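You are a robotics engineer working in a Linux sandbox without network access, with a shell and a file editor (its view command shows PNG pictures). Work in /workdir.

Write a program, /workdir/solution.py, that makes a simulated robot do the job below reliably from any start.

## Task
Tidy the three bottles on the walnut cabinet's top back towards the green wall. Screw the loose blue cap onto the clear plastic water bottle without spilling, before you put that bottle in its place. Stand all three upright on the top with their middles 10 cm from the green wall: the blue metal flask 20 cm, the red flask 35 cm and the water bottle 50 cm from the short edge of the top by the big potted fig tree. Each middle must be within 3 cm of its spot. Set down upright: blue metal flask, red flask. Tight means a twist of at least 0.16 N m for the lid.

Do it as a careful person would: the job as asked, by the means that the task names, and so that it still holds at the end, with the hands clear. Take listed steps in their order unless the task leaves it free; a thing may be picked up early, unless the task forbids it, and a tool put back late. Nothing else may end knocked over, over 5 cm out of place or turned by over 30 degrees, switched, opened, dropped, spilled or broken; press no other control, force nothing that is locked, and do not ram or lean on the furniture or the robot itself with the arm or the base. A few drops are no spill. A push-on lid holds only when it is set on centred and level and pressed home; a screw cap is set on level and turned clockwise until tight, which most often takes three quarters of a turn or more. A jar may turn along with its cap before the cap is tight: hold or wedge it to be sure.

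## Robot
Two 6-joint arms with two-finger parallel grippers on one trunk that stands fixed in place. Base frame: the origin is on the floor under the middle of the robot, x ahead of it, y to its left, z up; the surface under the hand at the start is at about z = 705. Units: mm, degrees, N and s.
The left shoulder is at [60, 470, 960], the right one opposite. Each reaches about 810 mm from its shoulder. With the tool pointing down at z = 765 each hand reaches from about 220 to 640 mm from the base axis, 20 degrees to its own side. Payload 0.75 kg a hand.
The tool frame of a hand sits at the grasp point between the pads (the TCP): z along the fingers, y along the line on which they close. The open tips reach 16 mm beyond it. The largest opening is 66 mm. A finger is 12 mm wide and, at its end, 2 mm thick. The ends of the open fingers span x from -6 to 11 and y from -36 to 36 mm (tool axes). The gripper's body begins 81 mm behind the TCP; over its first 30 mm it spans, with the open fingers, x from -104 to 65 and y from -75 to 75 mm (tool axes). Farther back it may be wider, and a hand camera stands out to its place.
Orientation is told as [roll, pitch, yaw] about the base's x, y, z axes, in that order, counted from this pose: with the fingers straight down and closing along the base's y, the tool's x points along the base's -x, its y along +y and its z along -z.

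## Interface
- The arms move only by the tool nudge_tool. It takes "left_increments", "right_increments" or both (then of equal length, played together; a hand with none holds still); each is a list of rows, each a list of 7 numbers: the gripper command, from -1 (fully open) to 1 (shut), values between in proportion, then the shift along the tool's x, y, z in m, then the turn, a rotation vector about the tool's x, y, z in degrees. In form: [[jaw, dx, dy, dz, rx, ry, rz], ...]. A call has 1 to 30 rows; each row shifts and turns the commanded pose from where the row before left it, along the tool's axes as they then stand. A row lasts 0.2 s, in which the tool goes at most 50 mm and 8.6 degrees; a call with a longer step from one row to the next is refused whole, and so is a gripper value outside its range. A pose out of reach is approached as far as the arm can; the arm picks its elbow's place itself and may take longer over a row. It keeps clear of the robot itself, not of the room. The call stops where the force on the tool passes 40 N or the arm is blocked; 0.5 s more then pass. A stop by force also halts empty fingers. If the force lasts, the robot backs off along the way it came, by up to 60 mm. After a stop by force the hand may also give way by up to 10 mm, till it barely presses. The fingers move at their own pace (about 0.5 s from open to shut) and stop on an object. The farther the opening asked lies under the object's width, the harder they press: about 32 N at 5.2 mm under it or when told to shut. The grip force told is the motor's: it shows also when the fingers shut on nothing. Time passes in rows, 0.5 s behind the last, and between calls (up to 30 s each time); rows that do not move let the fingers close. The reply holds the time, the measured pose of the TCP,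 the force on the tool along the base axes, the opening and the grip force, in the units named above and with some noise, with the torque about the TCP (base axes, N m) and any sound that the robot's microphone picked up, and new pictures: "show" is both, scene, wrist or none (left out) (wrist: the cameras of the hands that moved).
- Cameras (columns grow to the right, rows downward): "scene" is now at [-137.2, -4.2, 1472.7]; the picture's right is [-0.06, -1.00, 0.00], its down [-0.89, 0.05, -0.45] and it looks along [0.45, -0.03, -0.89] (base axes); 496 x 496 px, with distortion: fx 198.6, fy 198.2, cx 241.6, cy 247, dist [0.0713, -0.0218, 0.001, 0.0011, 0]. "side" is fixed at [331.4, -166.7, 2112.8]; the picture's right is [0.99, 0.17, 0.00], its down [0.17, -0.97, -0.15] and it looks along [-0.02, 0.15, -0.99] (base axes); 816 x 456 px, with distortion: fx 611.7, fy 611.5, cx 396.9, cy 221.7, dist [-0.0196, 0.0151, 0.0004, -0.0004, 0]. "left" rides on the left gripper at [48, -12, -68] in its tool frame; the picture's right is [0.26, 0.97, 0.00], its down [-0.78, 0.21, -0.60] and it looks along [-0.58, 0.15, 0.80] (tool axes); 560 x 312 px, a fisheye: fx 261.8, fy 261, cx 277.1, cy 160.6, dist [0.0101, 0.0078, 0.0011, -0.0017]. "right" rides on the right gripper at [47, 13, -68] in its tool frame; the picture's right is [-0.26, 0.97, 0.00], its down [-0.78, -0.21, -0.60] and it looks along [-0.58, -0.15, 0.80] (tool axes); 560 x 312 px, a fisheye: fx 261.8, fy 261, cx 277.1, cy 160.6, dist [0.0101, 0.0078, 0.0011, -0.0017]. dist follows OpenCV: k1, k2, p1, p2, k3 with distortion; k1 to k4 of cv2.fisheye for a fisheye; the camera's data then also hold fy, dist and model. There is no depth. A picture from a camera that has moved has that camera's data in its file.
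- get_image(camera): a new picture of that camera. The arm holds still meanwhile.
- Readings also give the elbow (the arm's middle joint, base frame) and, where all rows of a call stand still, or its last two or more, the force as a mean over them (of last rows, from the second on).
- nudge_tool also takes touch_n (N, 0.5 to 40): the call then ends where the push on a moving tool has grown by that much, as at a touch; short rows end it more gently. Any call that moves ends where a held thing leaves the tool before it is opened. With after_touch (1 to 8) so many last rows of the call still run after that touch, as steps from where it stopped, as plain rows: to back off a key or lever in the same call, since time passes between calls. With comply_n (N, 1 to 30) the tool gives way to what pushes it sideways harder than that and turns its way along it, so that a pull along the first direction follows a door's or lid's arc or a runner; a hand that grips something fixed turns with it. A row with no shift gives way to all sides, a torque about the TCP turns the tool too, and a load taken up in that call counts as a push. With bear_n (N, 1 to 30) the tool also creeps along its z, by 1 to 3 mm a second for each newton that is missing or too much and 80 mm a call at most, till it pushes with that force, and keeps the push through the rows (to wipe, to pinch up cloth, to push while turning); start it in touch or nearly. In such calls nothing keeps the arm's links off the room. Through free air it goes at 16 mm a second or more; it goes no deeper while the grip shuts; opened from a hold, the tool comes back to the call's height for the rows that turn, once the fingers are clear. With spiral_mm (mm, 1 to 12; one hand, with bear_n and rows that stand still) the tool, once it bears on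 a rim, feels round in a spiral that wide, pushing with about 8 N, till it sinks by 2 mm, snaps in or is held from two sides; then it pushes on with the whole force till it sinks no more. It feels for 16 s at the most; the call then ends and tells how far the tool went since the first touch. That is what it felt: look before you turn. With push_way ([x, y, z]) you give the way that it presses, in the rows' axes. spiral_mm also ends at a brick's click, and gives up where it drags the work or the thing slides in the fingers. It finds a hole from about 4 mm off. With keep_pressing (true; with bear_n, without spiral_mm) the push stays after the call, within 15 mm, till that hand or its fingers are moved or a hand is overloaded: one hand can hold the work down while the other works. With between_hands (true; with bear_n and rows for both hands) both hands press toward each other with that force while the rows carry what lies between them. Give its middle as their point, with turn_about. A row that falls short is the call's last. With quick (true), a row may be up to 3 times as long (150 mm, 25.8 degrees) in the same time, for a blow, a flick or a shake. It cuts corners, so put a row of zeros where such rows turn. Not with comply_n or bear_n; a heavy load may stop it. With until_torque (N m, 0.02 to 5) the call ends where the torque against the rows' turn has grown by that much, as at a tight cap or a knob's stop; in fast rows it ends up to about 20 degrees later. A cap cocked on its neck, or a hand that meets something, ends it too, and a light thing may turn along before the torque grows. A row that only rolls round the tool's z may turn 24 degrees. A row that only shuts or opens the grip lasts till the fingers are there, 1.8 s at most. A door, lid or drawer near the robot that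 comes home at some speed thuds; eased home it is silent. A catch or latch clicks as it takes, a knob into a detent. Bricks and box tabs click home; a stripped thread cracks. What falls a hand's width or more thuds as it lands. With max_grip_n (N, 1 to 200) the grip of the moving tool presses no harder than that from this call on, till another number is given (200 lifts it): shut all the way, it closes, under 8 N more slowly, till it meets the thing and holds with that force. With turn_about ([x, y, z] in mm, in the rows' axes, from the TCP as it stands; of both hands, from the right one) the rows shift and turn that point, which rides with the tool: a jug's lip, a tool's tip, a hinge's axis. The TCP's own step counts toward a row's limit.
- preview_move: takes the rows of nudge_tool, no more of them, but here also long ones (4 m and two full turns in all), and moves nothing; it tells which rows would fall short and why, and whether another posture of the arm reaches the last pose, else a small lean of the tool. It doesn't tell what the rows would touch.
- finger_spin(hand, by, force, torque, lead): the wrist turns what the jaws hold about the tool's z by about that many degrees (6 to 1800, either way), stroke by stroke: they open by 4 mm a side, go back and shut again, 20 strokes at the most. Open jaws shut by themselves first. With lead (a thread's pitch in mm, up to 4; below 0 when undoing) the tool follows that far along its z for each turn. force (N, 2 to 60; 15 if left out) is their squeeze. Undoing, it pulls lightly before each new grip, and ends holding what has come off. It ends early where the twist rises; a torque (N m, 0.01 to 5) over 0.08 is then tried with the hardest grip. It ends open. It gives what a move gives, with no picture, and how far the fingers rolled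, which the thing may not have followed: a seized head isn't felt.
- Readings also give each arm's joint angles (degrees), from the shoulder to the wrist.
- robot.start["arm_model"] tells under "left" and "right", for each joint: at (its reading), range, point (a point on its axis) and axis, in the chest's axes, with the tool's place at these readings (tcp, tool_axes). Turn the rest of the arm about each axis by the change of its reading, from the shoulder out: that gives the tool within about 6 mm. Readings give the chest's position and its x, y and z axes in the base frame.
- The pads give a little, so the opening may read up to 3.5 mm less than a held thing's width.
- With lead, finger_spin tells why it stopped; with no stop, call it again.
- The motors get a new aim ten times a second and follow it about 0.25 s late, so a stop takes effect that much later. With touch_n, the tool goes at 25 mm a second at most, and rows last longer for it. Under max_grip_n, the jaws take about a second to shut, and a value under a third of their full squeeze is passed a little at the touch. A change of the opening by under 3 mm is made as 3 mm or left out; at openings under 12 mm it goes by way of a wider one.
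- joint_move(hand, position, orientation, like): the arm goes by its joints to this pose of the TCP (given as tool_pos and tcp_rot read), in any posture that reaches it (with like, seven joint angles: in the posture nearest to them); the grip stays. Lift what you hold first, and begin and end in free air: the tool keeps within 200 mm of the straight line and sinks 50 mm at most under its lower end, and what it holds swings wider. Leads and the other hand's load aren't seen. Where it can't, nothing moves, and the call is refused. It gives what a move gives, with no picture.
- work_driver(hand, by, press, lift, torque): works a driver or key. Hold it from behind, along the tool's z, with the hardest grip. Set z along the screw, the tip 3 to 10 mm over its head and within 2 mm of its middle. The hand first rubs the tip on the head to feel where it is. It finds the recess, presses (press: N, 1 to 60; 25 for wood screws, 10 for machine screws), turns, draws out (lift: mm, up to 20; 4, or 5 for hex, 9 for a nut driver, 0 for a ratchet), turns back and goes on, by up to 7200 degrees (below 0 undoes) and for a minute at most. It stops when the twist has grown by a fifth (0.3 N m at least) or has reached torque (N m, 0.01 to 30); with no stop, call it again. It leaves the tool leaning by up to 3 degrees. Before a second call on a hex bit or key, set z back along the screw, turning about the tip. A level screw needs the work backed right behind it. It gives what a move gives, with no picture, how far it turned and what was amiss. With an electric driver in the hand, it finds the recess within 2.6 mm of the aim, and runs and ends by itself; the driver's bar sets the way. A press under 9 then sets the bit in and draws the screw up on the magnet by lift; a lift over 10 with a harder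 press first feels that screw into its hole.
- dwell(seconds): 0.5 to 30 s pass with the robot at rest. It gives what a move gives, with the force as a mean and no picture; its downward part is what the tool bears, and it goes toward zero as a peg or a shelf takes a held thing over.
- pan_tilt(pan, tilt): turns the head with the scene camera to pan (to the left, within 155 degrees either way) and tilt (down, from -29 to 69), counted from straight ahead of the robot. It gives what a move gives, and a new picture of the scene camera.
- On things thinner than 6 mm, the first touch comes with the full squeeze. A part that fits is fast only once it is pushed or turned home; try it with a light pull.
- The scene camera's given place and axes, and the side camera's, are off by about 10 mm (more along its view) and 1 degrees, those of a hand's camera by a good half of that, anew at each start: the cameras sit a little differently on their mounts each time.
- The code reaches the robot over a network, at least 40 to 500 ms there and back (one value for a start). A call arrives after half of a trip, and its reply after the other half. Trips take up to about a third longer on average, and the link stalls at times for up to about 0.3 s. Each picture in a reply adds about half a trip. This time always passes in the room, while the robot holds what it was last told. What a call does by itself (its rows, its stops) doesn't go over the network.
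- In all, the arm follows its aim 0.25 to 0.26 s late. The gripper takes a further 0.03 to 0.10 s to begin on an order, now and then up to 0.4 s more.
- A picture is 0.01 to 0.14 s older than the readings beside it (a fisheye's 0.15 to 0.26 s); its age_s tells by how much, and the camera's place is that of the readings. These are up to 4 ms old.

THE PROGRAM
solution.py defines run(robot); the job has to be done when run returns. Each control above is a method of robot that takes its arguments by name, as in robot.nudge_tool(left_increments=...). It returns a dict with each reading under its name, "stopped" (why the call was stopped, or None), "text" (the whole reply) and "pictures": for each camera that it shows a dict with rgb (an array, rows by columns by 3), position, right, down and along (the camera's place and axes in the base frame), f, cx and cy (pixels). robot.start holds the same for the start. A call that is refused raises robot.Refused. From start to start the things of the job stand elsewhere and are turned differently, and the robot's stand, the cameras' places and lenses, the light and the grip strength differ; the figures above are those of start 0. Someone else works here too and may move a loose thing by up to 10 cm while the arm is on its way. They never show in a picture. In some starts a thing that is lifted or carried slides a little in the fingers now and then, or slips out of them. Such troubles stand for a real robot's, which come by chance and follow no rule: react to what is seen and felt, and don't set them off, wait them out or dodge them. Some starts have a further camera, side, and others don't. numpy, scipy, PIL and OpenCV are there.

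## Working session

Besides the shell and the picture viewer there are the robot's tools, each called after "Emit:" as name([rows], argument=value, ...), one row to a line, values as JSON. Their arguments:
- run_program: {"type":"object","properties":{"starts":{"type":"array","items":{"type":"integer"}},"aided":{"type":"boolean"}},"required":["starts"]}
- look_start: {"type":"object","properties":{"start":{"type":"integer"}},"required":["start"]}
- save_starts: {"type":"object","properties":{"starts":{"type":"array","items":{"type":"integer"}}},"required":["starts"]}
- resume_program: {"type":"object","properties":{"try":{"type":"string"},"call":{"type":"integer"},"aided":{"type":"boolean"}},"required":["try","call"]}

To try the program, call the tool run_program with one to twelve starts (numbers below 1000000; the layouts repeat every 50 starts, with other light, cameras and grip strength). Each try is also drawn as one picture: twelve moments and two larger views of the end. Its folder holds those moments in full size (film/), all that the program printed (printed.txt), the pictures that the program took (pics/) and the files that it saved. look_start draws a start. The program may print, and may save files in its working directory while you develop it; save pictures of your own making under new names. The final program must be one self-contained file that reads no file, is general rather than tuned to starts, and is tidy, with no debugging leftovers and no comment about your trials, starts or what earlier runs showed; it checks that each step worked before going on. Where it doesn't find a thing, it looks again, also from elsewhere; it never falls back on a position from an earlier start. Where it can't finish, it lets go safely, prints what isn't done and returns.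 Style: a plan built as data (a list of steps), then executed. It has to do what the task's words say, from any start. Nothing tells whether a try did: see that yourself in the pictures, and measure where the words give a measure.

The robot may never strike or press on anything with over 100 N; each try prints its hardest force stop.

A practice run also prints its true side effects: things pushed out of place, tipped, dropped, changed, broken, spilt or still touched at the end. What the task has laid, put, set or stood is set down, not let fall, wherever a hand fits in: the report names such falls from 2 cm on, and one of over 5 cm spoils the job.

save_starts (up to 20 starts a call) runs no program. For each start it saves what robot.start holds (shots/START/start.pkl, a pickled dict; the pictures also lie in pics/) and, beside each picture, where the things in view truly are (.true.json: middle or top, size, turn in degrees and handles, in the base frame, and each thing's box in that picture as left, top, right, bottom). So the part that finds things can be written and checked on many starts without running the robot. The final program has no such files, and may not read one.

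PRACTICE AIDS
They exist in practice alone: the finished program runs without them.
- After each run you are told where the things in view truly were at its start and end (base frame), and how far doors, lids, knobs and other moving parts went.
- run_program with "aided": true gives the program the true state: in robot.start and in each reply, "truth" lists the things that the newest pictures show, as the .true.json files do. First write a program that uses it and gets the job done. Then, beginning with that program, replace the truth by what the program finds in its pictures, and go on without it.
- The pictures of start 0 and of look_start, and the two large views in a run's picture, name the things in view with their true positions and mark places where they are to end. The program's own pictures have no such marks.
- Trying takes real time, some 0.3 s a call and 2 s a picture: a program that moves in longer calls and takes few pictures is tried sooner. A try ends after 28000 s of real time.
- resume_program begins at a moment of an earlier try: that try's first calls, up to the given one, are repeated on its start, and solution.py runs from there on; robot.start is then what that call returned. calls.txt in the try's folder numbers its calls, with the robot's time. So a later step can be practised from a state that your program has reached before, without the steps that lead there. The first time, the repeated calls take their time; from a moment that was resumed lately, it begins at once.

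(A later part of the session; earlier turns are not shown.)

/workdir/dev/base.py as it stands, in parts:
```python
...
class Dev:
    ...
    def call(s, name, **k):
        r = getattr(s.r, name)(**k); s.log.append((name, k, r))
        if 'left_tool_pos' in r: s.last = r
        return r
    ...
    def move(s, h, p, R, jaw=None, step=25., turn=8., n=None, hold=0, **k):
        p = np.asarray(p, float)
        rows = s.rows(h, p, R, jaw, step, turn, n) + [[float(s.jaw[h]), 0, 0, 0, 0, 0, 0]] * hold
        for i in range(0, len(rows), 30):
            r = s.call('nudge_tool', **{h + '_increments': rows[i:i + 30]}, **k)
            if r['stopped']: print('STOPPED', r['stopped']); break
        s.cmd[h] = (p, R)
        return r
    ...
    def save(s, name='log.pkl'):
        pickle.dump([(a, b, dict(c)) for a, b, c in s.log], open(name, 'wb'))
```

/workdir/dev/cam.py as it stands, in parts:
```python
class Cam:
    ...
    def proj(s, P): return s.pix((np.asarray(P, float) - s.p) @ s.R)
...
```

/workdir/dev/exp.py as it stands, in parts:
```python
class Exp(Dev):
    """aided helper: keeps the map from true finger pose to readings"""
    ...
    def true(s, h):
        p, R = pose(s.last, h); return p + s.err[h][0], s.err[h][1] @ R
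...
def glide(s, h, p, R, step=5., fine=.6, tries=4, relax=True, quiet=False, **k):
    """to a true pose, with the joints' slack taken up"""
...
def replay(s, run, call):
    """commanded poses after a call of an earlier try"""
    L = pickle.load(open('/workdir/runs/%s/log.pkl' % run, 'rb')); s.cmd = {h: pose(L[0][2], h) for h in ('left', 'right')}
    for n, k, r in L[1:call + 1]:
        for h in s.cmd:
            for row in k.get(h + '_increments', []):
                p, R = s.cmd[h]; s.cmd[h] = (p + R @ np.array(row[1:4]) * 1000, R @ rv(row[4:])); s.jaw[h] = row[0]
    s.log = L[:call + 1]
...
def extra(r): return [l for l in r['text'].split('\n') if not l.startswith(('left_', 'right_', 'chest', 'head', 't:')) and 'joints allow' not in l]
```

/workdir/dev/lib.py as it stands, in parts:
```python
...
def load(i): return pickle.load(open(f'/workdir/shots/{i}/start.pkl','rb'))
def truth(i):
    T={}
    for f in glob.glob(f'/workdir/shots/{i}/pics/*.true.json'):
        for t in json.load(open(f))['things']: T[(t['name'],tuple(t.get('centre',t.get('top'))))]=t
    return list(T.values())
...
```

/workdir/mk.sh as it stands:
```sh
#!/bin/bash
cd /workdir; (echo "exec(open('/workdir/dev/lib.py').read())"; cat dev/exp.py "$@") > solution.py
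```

Emit:
resume_program(try="009_start4", call=58, aided=true)

```text
start 4: the program ran to its end; ended at 113 s after 18 calls; force stops 0; side effects: water bottle/cap is still touched; picture: runs/010_start4/film.png
truly, at the start (base frame, mm): vacuum flask middle [412.0, 239.0, 806.0], turned 113.0 degrees; narrow walnut top top [460.0, 19.0, 705.0], turned -90.0 degrees; vacuum flask middle [330.0, 115.0, 806.0], turned 154.0 degrees; water bottle middle [331.0, -58.0, 811.0], turned -112.0 degrees; flask cap middle [330.0, 115.0, 906.0], turned 154.0 degrees; flask cap middle [412.0, 239.0, 906.0], turned 113.0 degrees; lid middle [350.0, -191.0, 711.0], turned -90.0 degrees
truly, at the end (base frame, mm): vacuum flask middle [412.0, 239.0, 806.0], turned 113.0 degrees; narrow walnut top top [460.0, 19.0, 705.0], turned -90.0 degrees; vacuum flask middle [330.0, 115.0, 806.0], turned 154.0 degrees; water bottle middle [335.0, -52.0, 811.0], turned 87.0 degrees; lid middle [335.0, -52.0, 915.0], turned -148.0 degrees; flask cap middle [330.0, 115.0, 906.0], turned 154.0 degrees; flask cap middle [412.0, 239.0, 906.0], turned 113.0 degrees
open #59 p [335.3 -56.2 926.5] Fz 5.5 Mz 0.07 q7 153.0 cmd-q7 0.1 B ([334.0, -55.0, 811.0], -127.0, 0) L ([334.0, -55.0, 916.0], 111.0, 0) []
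back #61 p [334.3 -57.1 926.5] Fz -1.9 Mz -0.03 q7 -116.3 cmd-q7 -0.7 B ([334.0, -55.0, 811.0], -127.0, 0) L ([334.0, -55.0, 916.0], 111.0, 0) []
shut #62 p [334.2 -56.8 926.5] Fz 1.2 Mz -0.07 q7 -116.6 cmd-q7 -0.3 B ([334.0, -56.0, 812.0], -127.0, 1) L ([334.0, -57.0, 917.0], 111.0, 1) []
press #63 p [337.2 -53.3 925.5] Fz 23.1 Mz -0.08 q7 -116.8 cmd-q7 -0.1 B ([336.0, -54.0, 812.0], -127.0, 1) L ([337.0, -53.0, 917.0], 112.0, 1) []
turn #64 p [336.8 -53.1 925.2] Fz 21.0 Mz 0.12 q7 -97.7 cmd-q7 0.8 B ([335.0, -54.0, 812.0], -130.0, 1) L ([336.0, -53.0, 916.0], 92.0, 1) []
turn #65 p [335.6 -52.4 925. ] Fz 19.7 Mz 0.14 q7 -77.8 cmd-q7 0.9 B ([334.0, -53.0, 812.0], -130.0, 0) L ([335.0, -53.0, 916.0], 72.0, 0) []
turn #66 p [335.8 -52.3 924.7] Fz 10.7 Mz 0.06 q7 -57.6 cmd-q7 0.8 B ([334.0, -53.0, 812.0], -130.0, 0) L ([334.0, -54.0, 916.0], 52.0, 0) []
turn #67 p [337.  -51.9 924.4] Fz 17.2 Mz 0.11 q7 -37.7 cmd-q7 0.8 B ([334.0, -53.0, 812.0], -130.0, 0) L ([335.0, -53.0, 916.0], 31.0, 0) []
turn #68 p [337.9 -52.4 924. ] Fz 15.4 Mz 0.07 q7 -17.7 cmd-q7 0.7 B ([335.0, -54.0, 812.0], -130.0, 0) L ([335.0, -54.0, 915.0], 11.0, 1) []
turn #69 p [340.2 -54.3 923.6] Fz 10.9 Mz 0.1 q7 1.5 cmd-q7 1.3 B ([337.0, -55.0, 812.0], -142.0, 0) L ([337.0, -55.0, 915.0], -8.0, 1) []
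turn #70 p [341.5 -55.5 923.1] Fz 17.3 Mz 0.31 q7 21.5 cmd-q7 1.4 B ([338.0, -56.0, 811.0], -155.0, 0) L ([338.0, -56.0, 915.0], -27.0, 0) []
turn #71 p [341.4 -56.  922.8] Fz 14.2 Mz 0.32 q7 41.3 cmd-q7 1.6 B ([337.0, -56.0, 811.0], -173.0, 0) L ([337.0, -56.0, 915.0], -47.0, 1) []
turn #72 p [340.3 -55.9 922.5] Fz 12.6 Mz 0.26 q7 61.6 cmd-q7 1.2 B ([337.0, -55.0, 811.0], 167.0, 0) L ([337.0, -55.0, 915.0], -67.0, 0) []
turn #73 p [339.4 -55.8 922.2] Fz 15.2 Mz 0.26 q7 81.8 cmd-q7 0.9 B ([336.0, -55.0, 811.0], 147.0, 0) L ([336.0, -55.0, 915.0], -88.0, 0) []
turn #74 p [338.9 -55.3 922.1] Fz 12.5 Mz 0.21 q7 101.9 cmd-q7 0.9 B ([335.0, -54.0, 811.0], 128.0, 0) L ([335.0, -54.0, 915.0], -108.0, 0) []
turn #75 p [337.8 -53.8 921.9] Fz 9.1 Mz 0.23 q7 121.9 cmd-q7 1.1 B ([335.0, -52.0, 811.0], 108.0, 0) L ([335.0, -52.0, 915.0], -128.0, 0) []
turn #76 p [337.9 -53.6 921.7] Fz 10.2 Mz 0.19 q7 142.2 cmd-q7 0.7 B ([335.0, -52.0, 811.0], 87.0, 0) L ([335.0, -52.0, 915.0], -148.0, 0) []
```

```bash
cd /workdir; cat > dev/e9.py <<'E'
def run(robot):
    d = Exp(robot, 4); h = 'right'; d.replay('010_start4', 61)
    def tl(r, tag):
        T = {t['name']: t for t in r['truth']}; b, l = T.get('water bottle'), T.get('lid')
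        print(tag, '#%d' % (len(d.log) - 1), 'p', d.true(h)[0], 'F', r[h + '_force'], 'Mz', r[h + '_moment'][2], 'q7', q6(r, h)[5], 'B', b and (b['centre'], b['yaw'], b['tilt']), 'L', l and (l['centre'][2], l['tilt']), 'rel', b and l and (b['yaw'] - l['yaw']) % 360, extra(r), r['stopped'])
    d.glide(h, [335.5, -55, 929], d.true(h)[1], quiet=True)
    r = d.move(h, *d.cmd[h], jaw=1, n=4, show='wrist'); tl(r, 'shut')
    r = d.call('nudge_tool', right_increments=[[1, 0, 0, 0, 0, 0, 0]] * 8, bear_n=28, keep_pressing=True, show='wrist'); tl(r, 'press')
    for k in range(16):
        r = d.call('nudge_tool', right_increments=[[1, 0, 0, 0, 0, 0, 4]] * 3, bear_n=28, keep_pressing=True, show='wrist'); tl(r, 'turn')
    d.save()
E
./mk.sh dev/e9.py
```

```text
(no output)
```

Emit:
resume_program(try="010_start4", call=61, aided=true)

```text
start 4: the program ran to its end; ended at 124 s after 23 calls; force stops 2, the hardest at 40 N; side effects: water bottle is still touched; water bottle/cap is still touched; picture: runs/011_start4/film.png
truly, at the start (base frame, mm): vacuum flask middle [412.0, 239.0, 806.0], turned 113.0 degrees; narrow walnut top top [460.0, 19.0, 705.0], turned -90.0 degrees; vacuum flask middle [330.0, 115.0, 806.0], turned 154.0 degrees; water bottle middle [331.0, -58.0, 811.0], turned -112.0 degrees; flask cap middle [330.0, 115.0, 906.0], turned 154.0 degrees; flask cap middle [412.0, 239.0, 906.0], turned 113.0 degrees; lid middle [350.0, -191.0, 711.0], turned -90.0 degrees
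truly, at the end (base frame, mm): vacuum flask middle [412.0, 239.0, 806.0], turned 113.0 degrees; narrow walnut top top [460.0, 19.0, 705.0], turned -90.0 degrees; vacuum flask middle [330.0, 115.0, 806.0], turned 154.0 degrees; water bottle middle [345.0, -23.0, 814.0], turned 152.0 degrees; lid middle [372.0, -26.0, 914.0], turned -76.0 degrees; flask cap middle [330.0, 115.0, 906.0], turned 154.0 degrees; flask cap middle [412.0, 239.0, 906.0], turned 113.0 degrees
 (the readings are from after the stop); the commanded pose is now the measured one
turn #73 p [345.6 -37.8 924.8] F [3.9, 6.6, 18.4] Mz 0.11 q7 -59.0 B ([339.0, -46.0, 813.0], -129.0, 5) L (917.0, 5) rel 179.0 ['stops so far: 1, the hardest at 40 N'] None
turn #74 p [349.5 -29.9 923.6] F [3.4, 4.8, 23.8] Mz 0.07 q7 -47.4 B ([341.0, -41.0, 814.0], -129.0, 8) L (917.0, 8) rel 192.0 ['stops so far: 1, the hardest at 40 N'] None
turn #75 p [353.6 -26.  923.1] F [0.6, 0.0, 30.1] Mz 0.15 q7 -35.4 B ([343.0, -39.0, 814.0], -130.0, 9) L (916.0, 9) rel 204.0 ['stops so far: 1, the hardest at 40 N'] None
turn #76 p [354.5 -23.5 921.6] F [-1.2, -2.4, 31.2] Mz 0.09 q7 -23.3 B ([343.0, -38.0, 814.0], -131.0, 10) L (916.0, 10) rel 216.0 ['stops so far: 1, the hardest at 40 N'] None
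turn #77 p [354.8 -20.7 920. ] F [2.8, 4.7, 34.9] Mz 0.22 q7 -11.6 B ([343.0, -36.0, 814.0], -132.0, 11) L (916.0, 11) rel 227.0 ['stops so far: 1, the hardest at 40 N'] None
turn #78 p [356.2 -20.  918.4] F [0.3, -1.1, 34.2] Mz 0.23 q7 -0.1 B ([342.0, -35.0, 814.0], -141.0, 11) L (915.0, 11) rel 228.0 ['stops so far: 1, the hardest at 40 N'] None
turn #79 p [357.6 -19.5 917.1] F [-0.9, -1.4, 34.7] Mz 0.24 q7 12.0 B ([340.0, -33.0, 814.0], -152.0, 12) L (915.0, 12) rel 228.0 ['stops so far: 1, the hardest at 40 N'] None
turn #80 p [358.1 -20.1 914.8] F [-4.5, -8.0, 32.6] Mz 0.24 q7 24.6 B ([339.0, -32.0, 814.0], -163.0, 12) L (915.0, 12) rel 228.0 ['stops so far: 1, the hardest at 40 N'] None
turn #81 p [363.8 -22.7 910.4] F [4.1, -2.3, 36.5] Mz 0.26 q7 35.6 B ([341.0, -32.0, 814.0], -173.0, 13) L (915.0, 13) rel 228.0 ['stops so far: 1, the hardest at 40 N'] None
turn #82 p [365.4 -24.  909.1] F [2.4, -3.7, 35.1] Mz 0.31 q7 47.2 B ([341.0, -30.0, 814.0], 175.0, 14) L (915.0, 14) rel 228.0 ['stops so far: 1, the hardest at 40 N'] None
turn #83 p [366.6 -26.7 908.7] F [-0.8, -2.8, 2.7] Mz 0.0 q7 58.8 B ([341.0, -29.0, 814.0], 161.0, 14) L (915.0, 14) rel 227.0 ['stops so far: 2, the hardest at 40 N', 'stopped in row 3 (right hand): the force on the tool passed its limit at 40 N (the readings are from after the stop); the commanded pose is now the measured one'] stopped in row 3 (right hand): the force on the tool passed its limit at 40 N (the readings are from after the stop); the commanded pose is now the measured one
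turn #84 p [373.2 -27.4 907.9] F [-5.2, -13.2, 15.4] Mz 0.36 q7 68.6 B ([345.0, -23.0, 814.0], 152.0, 15) L (914.0, 15) rel 227.0 ['stops so far: 2, the hardest at 40 N'] None
```

```bash
cd /workdir && cat > /tmp/a.py <<'E'
exec(open('/workdir/dev/lib.py').read())
def crop(rgb,c,w,size):
    M=np.array([[size/w,0,size/2-c[0]*size/w],[0,size/w,size/2-c[1]*size/w]])
    return (255*(cv2.warpAffine(rgb,M,(size,size),flags=cv2.INTER_CUBIC)/255.)**.7).astype(np.uint8)
row=[]
for i in (0,3,7,9,12,16,23,30):
    s=load(i); b=[t for t in truth(i) if t['name']=='water bottle'][0]['centre']; c=Cam(s['pictures']['scene'])
    row.append(crop(c.rgb,c.proj(b),90,200))
L=pickle.load(open('runs/004_start0/log.pkl','rb'))
P=[r['pictures']['right']['rgb'] for n,k,r in L if n=='get_image' and k['camera']=='right']
r2=[crop(P[0],(260,55),110,400),crop(P[1],(247,65),120,400),crop(P[6],(262,60),130,400),crop(P[7],(275,100),210,400)]
Image.fromarray(np.vstack([np.hstack(row),np.hstack(r2)])).save('/tmp/m.png')
E
python3 /tmp/a.py
```

```text
(no output)
```

View /tmp/m.png

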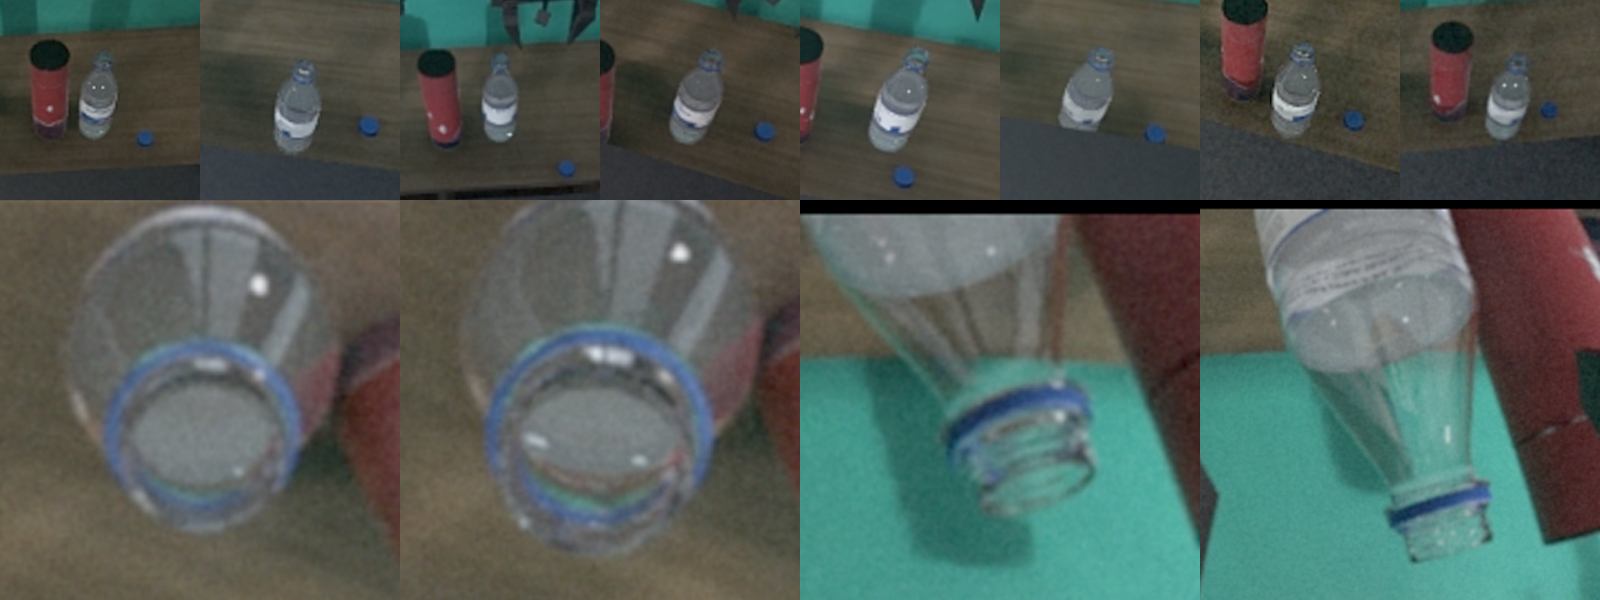

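```bash
cd /workdir; ls; ls dev; wc -l dev/*.py; ls runs
```

```text
dev
mk.sh
pics
runs
shots
solution.py
start0
summ.py
base.py
cam.py
e1.py
e2.py
e3.py
e4.py
e5.py
e6.py
e7.py
e8.py
e9.py
exp.py
fing.py
fingerfit.py
fingerfit2.py
kin.py
lib.py
mont.py
posefit.py
poses.pkl
state4.pkl
vis.py
   46 dev/base.py
   37 dev/cam.py
   25 dev/e1.py
   26 dev/e2.py
   20 dev/e3.py
   15 dev/e4.py
   22 dev/e5.py
   16 dev/e6.py
    9 dev/e7.py
   12 dev/e8.py
   11 dev/e9.py
   74 dev/exp.py
   26 dev/fing.py
   19 dev/fingerfit.py
   44 dev/fingerfit2.py
   39 dev/kin.py
   66 dev/lib.py
   14 dev/mont.py
   16 dev/posefit.py
   72 dev/vis.py
  609 total
003_start0
004_start0
005_start1
005_start4
005_start6
006_start4
007_start4
008_start4
009_start4
010_start4
011_start4
```

```bash
cd /workdir/dev; cat base.py kin.py cam.py
```

```text
import os, sys, math, time, pickle
import numpy as np, cv2
from scipy.spatial.transform import Rotation as Rot
np.set_printoptions(precision=1, suppress=True, linewidth=200)
R0 = np.diag([-1., 1., -1.])
def rpy2R(rpy): return Rot.from_euler('xyz', rpy, degrees=True).as_matrix() @ R0
def R2rpy(R): return Rot.from_matrix(R @ R0).as_euler('xyz', degrees=True)
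def rv(v): return Rot.from_rotvec(np.asarray(v, float), degrees=True).as_matrix()
def logR(R): return Rot.from_matrix(R).as_rotvec(degrees=True)
def axes(z, x):
    z = np.asarray(z, float); z = z / np.linalg.norm(z)
    x = np.asarray(x, float); x = x - z * (x @ z); x /= np.linalg.norm(x)
    return np.column_stack([x, np.cross(z, x), z])
def pose(r, h): return np.array(r[h + '_tool_pos'], float), rpy2R(r[h + '_tcp_rot'])
class Dev:
    def __init__(s, robot):
        s.r = robot; s.last = robot.start; s.log = [('start', {}, robot.start)]
        s.cmd = {h: pose(robot.start, h) for h in ('left', 'right')}
        s.jaw = {'left': -1., 'right': -1.}
    def call(s, name, **k):
        r = getattr(s.r, name)(**k); s.log.append((name, k, r))
        if 'left_tool_pos' in r: s.last = r
        return r
    def rows(s, h, p, R, jaw=None, step=25., turn=8., n=None, frm=None):
        p0, Ra = frm or s.cmd[h]
        if jaw is not None: s.jaw[h] = jaw
        w = logR(Ra.T @ R)
        n = n or max(1, int(np.ceil(max(np.linalg.norm(p - p0) / step, np.linalg.norm(w) / turn))))
        out = []
        for i in range(n):
            Ri = Ra @ rv(w * i / n)
            out.append([float(s.jaw[h]), *map(float, Ri.T @ (p - p0) / n / 1000), *map(float, w / n)])
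        return out
    def move(s, h, p, R, jaw=None, step=25., turn=8., n=None, hold=0, **k):
        p = np.asarray(p, float)
        rows = s.rows(h, p, R, jaw, step, turn, n) + [[float(s.jaw[h]), 0, 0, 0, 0, 0, 0]] * hold
        for i in range(0, len(rows), 30):
            r = s.call('nudge_tool', **{h + '_increments': rows[i:i + 30]}, **k)
            if r['stopped']: print('STOPPED', r['stopped']); break
        s.cmd[h] = (p, R)
        return r
    def show(s, h, tag=''):
        r = s.last; p, R = pose(r, h)
        print(tag, h, 't', r['t'], 'p', p, 'dp', p - s.cmd[h][0], 'dR', logR(R @ s.cmd[h][1].T), 'F', r[h + '_force'], 'M', r[h + '_moment'], 'open', r[h + '_opening'], r[h + '_finger_force'], 'q', r[h + '_joint angles'])
    def save(s, name='log.pkl'):
        pickle.dump([(a, b, dict(c)) for a, b, c in s.log], open(name, 'wb'))
class Arm:
    J = [0, 1, 3, 4, 5, 6]
    def __init__(s, start, h):
        m = start['arm_model'][h]; c = np.array(start['chest position'], float)
        s.at = np.array(m['at'])[s.J]; s.rng = np.array(m['range'])[s.J]
        s.pt = np.array(m['point'])[s.J] + c
        s.ax = np.array(m['axis'], float)[s.J]; s.ax /= np.linalg.norm(s.ax, axis=1)[:, None]
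        s.tcp = np.array(m['tcp']) + c
        s.R = Rot.from_matrix(np.array(m['tool_axes']).T).as_matrix()
    def chain(s, q):
        R = np.eye(3); t = np.zeros(3); P = []; A = []
        for i in range(6):
            P.append(R @ s.pt[i] + t); A.append(R @ s.ax[i])
            Ri = rv(s.ax[i] * (q[i] - s.at[i]))
            t = R @ (s.pt[i] - Ri @ s.pt[i]) + t; R = R @ Ri
        return R @ s.tcp + t, R @ s.R, np.array(P), np.array(A)
    def fk(s, q): return s.chain(q)[:2]
    def ik(s, p, R, q):
        q = np.array(q, float)
        for _ in range(60):
            pp, RR, P, A = s.chain(q)
            e = np.r_[p - pp, np.radians(logR(R @ RR.T)) * 200]
            if np.linalg.norm(e) < 0.05: break
            Jm = np.vstack([np.cross(A, pp - P).T, A.T * 200])
            dq = np.degrees(Jm.T @ np.linalg.solve(Jm @ Jm.T + 25 * np.eye(6), e))
            dq *= min(1, 15 / np.abs(dq).max())
            q = np.clip(q + dq, s.rng[:, 0], s.rng[:, 1])
        return q, np.linalg.norm(e)
def q6(r, h): return np.array(r[h + '_joint angles'])[Arm.J]
def aim(az, pitch, roll=0):
    """tool z at azimuth az, pitch below horizontal; roll 0: camera below / toward the robot"""
    a, p = np.radians([az, pitch])
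    z = np.array([np.cos(a) * np.cos(p), np.sin(a) * np.cos(p), -np.sin(p)])
    x = np.array([-np.cos(a) * np.sin(p), -np.sin(a) * np.sin(p), -np.cos(p)])
    return np.column_stack([x, np.cross(z, x), z]) @ rv([0, 0, roll])
def thing(r, name, near=None):
    c = [t for t in r['truth'] if t['name'] == name]
    if near is not None: c.sort(key=lambda t: np.linalg.norm(np.array(t['centre'][:2]) - near[:2]))
    return c[0] if c else None
class Cam:
    def __init__(s, pic):
        s.p = np.array(pic['position'], float)
        s.R = Rot.from_matrix(np.column_stack([pic['right'], pic['down'], pic['along']])).as_matrix()
        s.f = np.array([pic['f'], pic.get('fy', pic['f'])]); s.c = np.array([pic['cx'], pic['cy']])
        s.k = np.array(pic.get('dist', [0] * 5), float); s.fish = pic.get('model') == 'fisheye'
        s.rgb = pic.get('rgb')
    def moved(s, x):
        o = Cam.__new__(Cam); o.__dict__.update(s.__dict__)
        o.p = s.p + x[:3]; o.R = rv(x[3:6]) @ s.R
        return o
    def pix(s, v):
        v = np.asarray(v, float); k = s.k
        if s.fish:
            r = np.hypot(v[..., 0], v[..., 1]) + 1e-9; t = np.arctan2(r, v[..., 2]); t2 = t * t
            d = t * (1 + t2 * (k[0] + t2 * (k[1] + t2 * (k[2] + t2 * k[3]))))
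            return v[..., :2] * (d / r)[..., None] * s.f + s.c
        x = v[..., 0] / v[..., 2]; y = v[..., 1] / v[..., 2]; r2 = x * x + y * y
        g = 1 + r2 * (k[0] + r2 * (k[1] + r2 * k[4]))
        return np.stack([x * g + 2 * k[2] * x * y + k[3] * (r2 + 2 * x * x), y * g + k[2] * (r2 + 2 * y * y) + 2 * k[3] * x * y], -1) * s.f + s.c
    def proj(s, P): return s.pix((np.asarray(P, float) - s.p) @ s.R)
    def dirs(s, uv):
        m = (np.asarray(uv, float) - s.c) / s.f; k = s.k
        if s.fish:
            d = np.linalg.norm(m, axis=-1) + 1e-9; t = d.copy()
            for _ in range(8):
                t2 = t * t; t = d / (1 + t2 * (k[0] + t2 * (k[1] + t2 * (k[2] + t2 * k[3]))))
            return np.concatenate([m * (np.sin(t) / d)[..., None], np.cos(t)[..., None]], -1)
        v = np.concatenate([m, np.ones(m.shape[:-1] + (1,))], -1)
        for _ in range(12): v[..., :2] += m - (s.pix(v) - s.c) / s.f
        return v / np.linalg.norm(v, axis=-1, keepdims=True)
    def rays(s, uv): return s.dirs(uv) @ s.R.T
    def on_z(s, uv, z):
        r = s.rays(uv); return s.p + r * ((z - s.p[2]) / r[..., 2])[..., None]
def ring(c, r, n=48):
    a = np.arange(n) * 2 * np.pi / n
    return np.asarray(c, float) + r * np.stack([np.cos(a), np.sin(a), 0 * a], -1)
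```

```bash
cd /workdir/dev; cat vis.py fing.py
```

```text
from scipy.optimize import least_squares
from scipy import ndimage as ndi
def chroma(rgb, sig=1.0):
    im = cv2.GaussianBlur(rgb.astype(np.float32), (0, 0), sig) + 4
    return np.log(im[..., 1] / im[..., 0]), np.log(im[..., 2] / im[..., 1]), im.mean(-1)
def classes(rgb):
    a, b, l = chroma(rgb)
    return dict(wall=(a > .7) & (b < .1) & (b > -.4) & (l > 22), wood=(a < .2) & (a > -.5) & (b < -.11) & (l > 15) & (l < 130),
                floor=(np.abs(a) < .25) & (b > -.08) & (l > 85), red=(a < -.6) & (l > 15), blue=(a > .25) & (b > .14) & (b < .5), cap=(b > .5) & (a > .3),
                dark=(l < 40) & (b > -.11))
def sample(im, uv):
    uv = np.asarray(uv, np.float32)
    return cv2.remap(im, uv[..., 0], uv[..., 1], cv2.INTER_LINEAR, borderMode=cv2.BORDER_CONSTANT, borderValue=(np.nan,) * 4)
def snap(img, uv, nrm, reach=3.):
    """subpixel position of the strongest colour step along the normals"""
    s = np.arange(-reach - 1, reach + 1.01, .5); tan = nrm[:, ::-1] * [1, -1]
    prof = np.mean([sample(img, uv[:, None] + k * tan[:, None] + s[None, :, None] * nrm[:, None]) for k in (-1.5, -.5, .5, 1.5)], 0)
    g = np.linalg.norm(prof[:, 2:] - prof[:, :-2], axis=-1); s = s[1:-1]
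    bad = np.isnan(g).any(1); g = np.nan_to_num(g)
    i = np.clip(g.argmax(1), 1, len(s) - 2); k = np.arange(len(uv))
    l, m, r = g[k, i - 1], g[k, i], g[k, i + 1]
    off = s[i] + .5 * np.clip(.5 * (l - r) / np.minimum(l - 2 * m + r, -1e-6), -1, 1)
    return uv + off[:, None] * nrm, np.where(bad | (np.abs(off) > reach), 0, m)
def border(A, B, gap=3):
    """points on the border between two masks, with the normals from A to B"""
    d = cv2.GaussianBlur(B.astype(np.float32) - A, (0, 0), 2.)
    near = lambda M: cv2.blur(M.astype(np.float32), (4 * gap + 1,) * 2) > .22
    edge = ((d[:-1, :-1] > 0) != (d[1:, :-1] > 0)) | ((d[:-1, :-1] > 0) != (d[:-1, 1:] > 0))
    v, u = np.nonzero(edge & (near(A) & near(B))[:-1, :-1])
    gy, gx = np.gradient(d); n = np.stack([gx[v, u], gy[v, u]], -1)
    return np.stack([u + .5, v + .5], -1), n / (np.linalg.norm(n, axis=1)[:, None] + 1e-9)
def line_points(cam, uv, P, D, tol=12.):
    """of the pixels uv those on one straight line near the line P + t D"""
    n0 = np.cross(P - cam.p, D); n0 /= np.linalg.norm(n0)
    r = cam.rays(uv); keep = np.abs(r @ n0) < np.radians(tol); uv, r = uv[keep], r[keep]
    if len(r) < 12: return uv[:0]
    g = np.random.default_rng(0); i, j = g.integers(len(r), size=(2, 300))
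    n = np.cross(r[i], r[j]); ln = np.linalg.norm(n, axis=1); n = n[ln > .03] / ln[ln > .03, None]
    n = n[np.abs(n @ n0) > np.cos(np.radians(tol))]
    if not len(n): return uv[:0]
    inl = np.abs(n @ r.T) < .8 / cam.f[0]; inl = inl[inl.sum(1).argmax()]
    return uv[inl] if inl.sum() >= 12 else uv[:0]
def room_lines(cam, wx, ey):
    C = classes(cam.rgb); img = cv2.GaussianBlur(cam.rgb.astype(np.float32), (0, 0), .8); c = np.array([wx, ey, 705.]); out = []
    for A, B, D in ((C['wood'], C['wall'], [0, 1., 0]), (C['wood'], C['floor'], [1., 0, 0]), (C['wall'], ~C['wall'], [0, 0, 1.])):
        uv, n = border(A, B)
        if len(uv):
            uv, st = snap(img, uv, n); uv = uv[st > 3]
        out.append((line_points(cam, uv, c, np.array(D)) if len(uv) else uv, np.array(D)))
    return out
def line_res(cam, uv, P, D):
    n = np.cross(P - cam.p, D); n /= np.linalg.norm(n)
    return cam.rays(uv) @ n * cam.f[0]
def draw(cam, curves=(), pts=(), scale=2):
    im = cv2.resize((255 * (cam.rgb / 255.) ** .7).astype(np.uint8), None, fx=scale, fy=scale, interpolation=cv2.INTER_CUBIC)
    for P in curves:
        for u in (cam.proj(P) + .5) * scale - .5:
            if np.abs(u).max() < 5000: cv2.circle(im, tuple(np.round(u).astype(int)), 1, (255, 255, 0), -1)
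    for U in pts:
        for u in (np.asarray(U).reshape(-1, 2) + .5) * scale - .5: cv2.circle(im, tuple(np.round(u).astype(int)), 1, (255, 0, 255), -1)
    return im

def solve(fun, x, nprior, scale=1., iters=12):
    """Gauss-Newton; the first nprior residuals are plain, the others robust"""
    x = np.array(x, float)
    for it in range(iters):
        r = fun(x); J = np.stack([(fun(x + 1e-3 * e) - r) / 1e-3 for e in np.eye(len(x))], 1)
        sc = max(scale, 1.5 * np.median(np.abs(r[nprior:]))) if len(r) > nprior else scale
        w = 1 / (1 + (r / sc) ** 2); w[:nprior] = 1
        H = J.T @ (J * w[:, None]); dx = -np.linalg.solve(H, J.T @ (w * r)); x += dx
        if np.abs(dx).max() < .005: break
    return x, fun(x), np.linalg.inv(H)
FINGER = np.array([[[7.5, .25, 16.33], [-1.46, .02, 15.72]], [[-1.46, .02, 15.72], [-23.44, 6.01, -47.95]], [[8.77, 1.27, 15.05], [17.76, 19.3, -27.95]]])
def finger_edges(o): return np.concatenate([FINGER * [1, s, 1] + [0, s * o / 2, 0] for s in (-1, 1)])
def in_tool(pic, r, h):
    p, R = pose(r, h); c = Cam(pic); c.p = R.T @ (c.p - p); c.R = R.T @ c.R
    return c
def fit_mount(c, o):
    C = classes(c.rgb); l = c.rgb.mean(-1); wall = C['wall'] & (l > .55 * np.median(l[C['wall']]))
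    uv, n = border(wall, ~wall); uv, st = snap(cv2.GaussianBlur(c.rgb.astype(np.float32), (0, 0), .7), uv, n, 2.5); uv = uv[st > 8]
    E = finger_edges(o); P = np.concatenate([a + np.linspace(0, 1, 10)[:, None] * (b - a) * min(1, 35 / np.linalg.norm(b - a)) for a, b in E])
    m = np.ones(wall.shape, np.uint8); iu = np.clip(np.round(uv).astype(int), 0, np.array(wall.shape[::-1]) - 1); m[iu[:, 1], iu[:, 0]] = 0
    dist = np.minimum(cv2.distanceTransform(m, cv2.DIST_L2, 3), 12)
    g = np.arange(-16, 16.1, 1.5); G = np.stack(np.meshgrid(g, g, g), -1).reshape(-1, 3)
    cost = np.nan_to_num(sample(dist, c.proj(P[None] - G[:, None])), nan=12).mean(1)
    x = np.r_[G[cost.argmin()], 0, 0, 0]
    for tol in (6, 3, 1.5):
        k = c.moved(x); r = k.rays(uv); own = []
        for a, b in E:
            a, b = [(v - k.p) / np.linalg.norm(v - k.p) for v in (a, b)]; n = np.cross(a, b); L = np.arcsin(np.linalg.norm(n)); n /= np.linalg.norm(n)
            t = np.arctan2(r @ np.cross(n, a), r @ a); own.append(c.dirs(uv[(t > .012) & (t < L - .012) & (np.abs(r @ n) * c.f[0] < tol)]))
        def res(x):
            k = c.moved(x); out = [x[:3] / 8, x[3:] / .3]
            for (a, b), d in zip(E, own):
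                n = np.cross(a - k.p, b - k.p); out.append(d @ (k.R.T @ n) / np.linalg.norm(n) * c.f[0] * .5)
            return np.concatenate(out)
        x, f, cov = solve(res, x, 6, .3)
    return c.moved(x), x, [len(d) for d in own], np.median(np.abs(f[6:])) * 2
```

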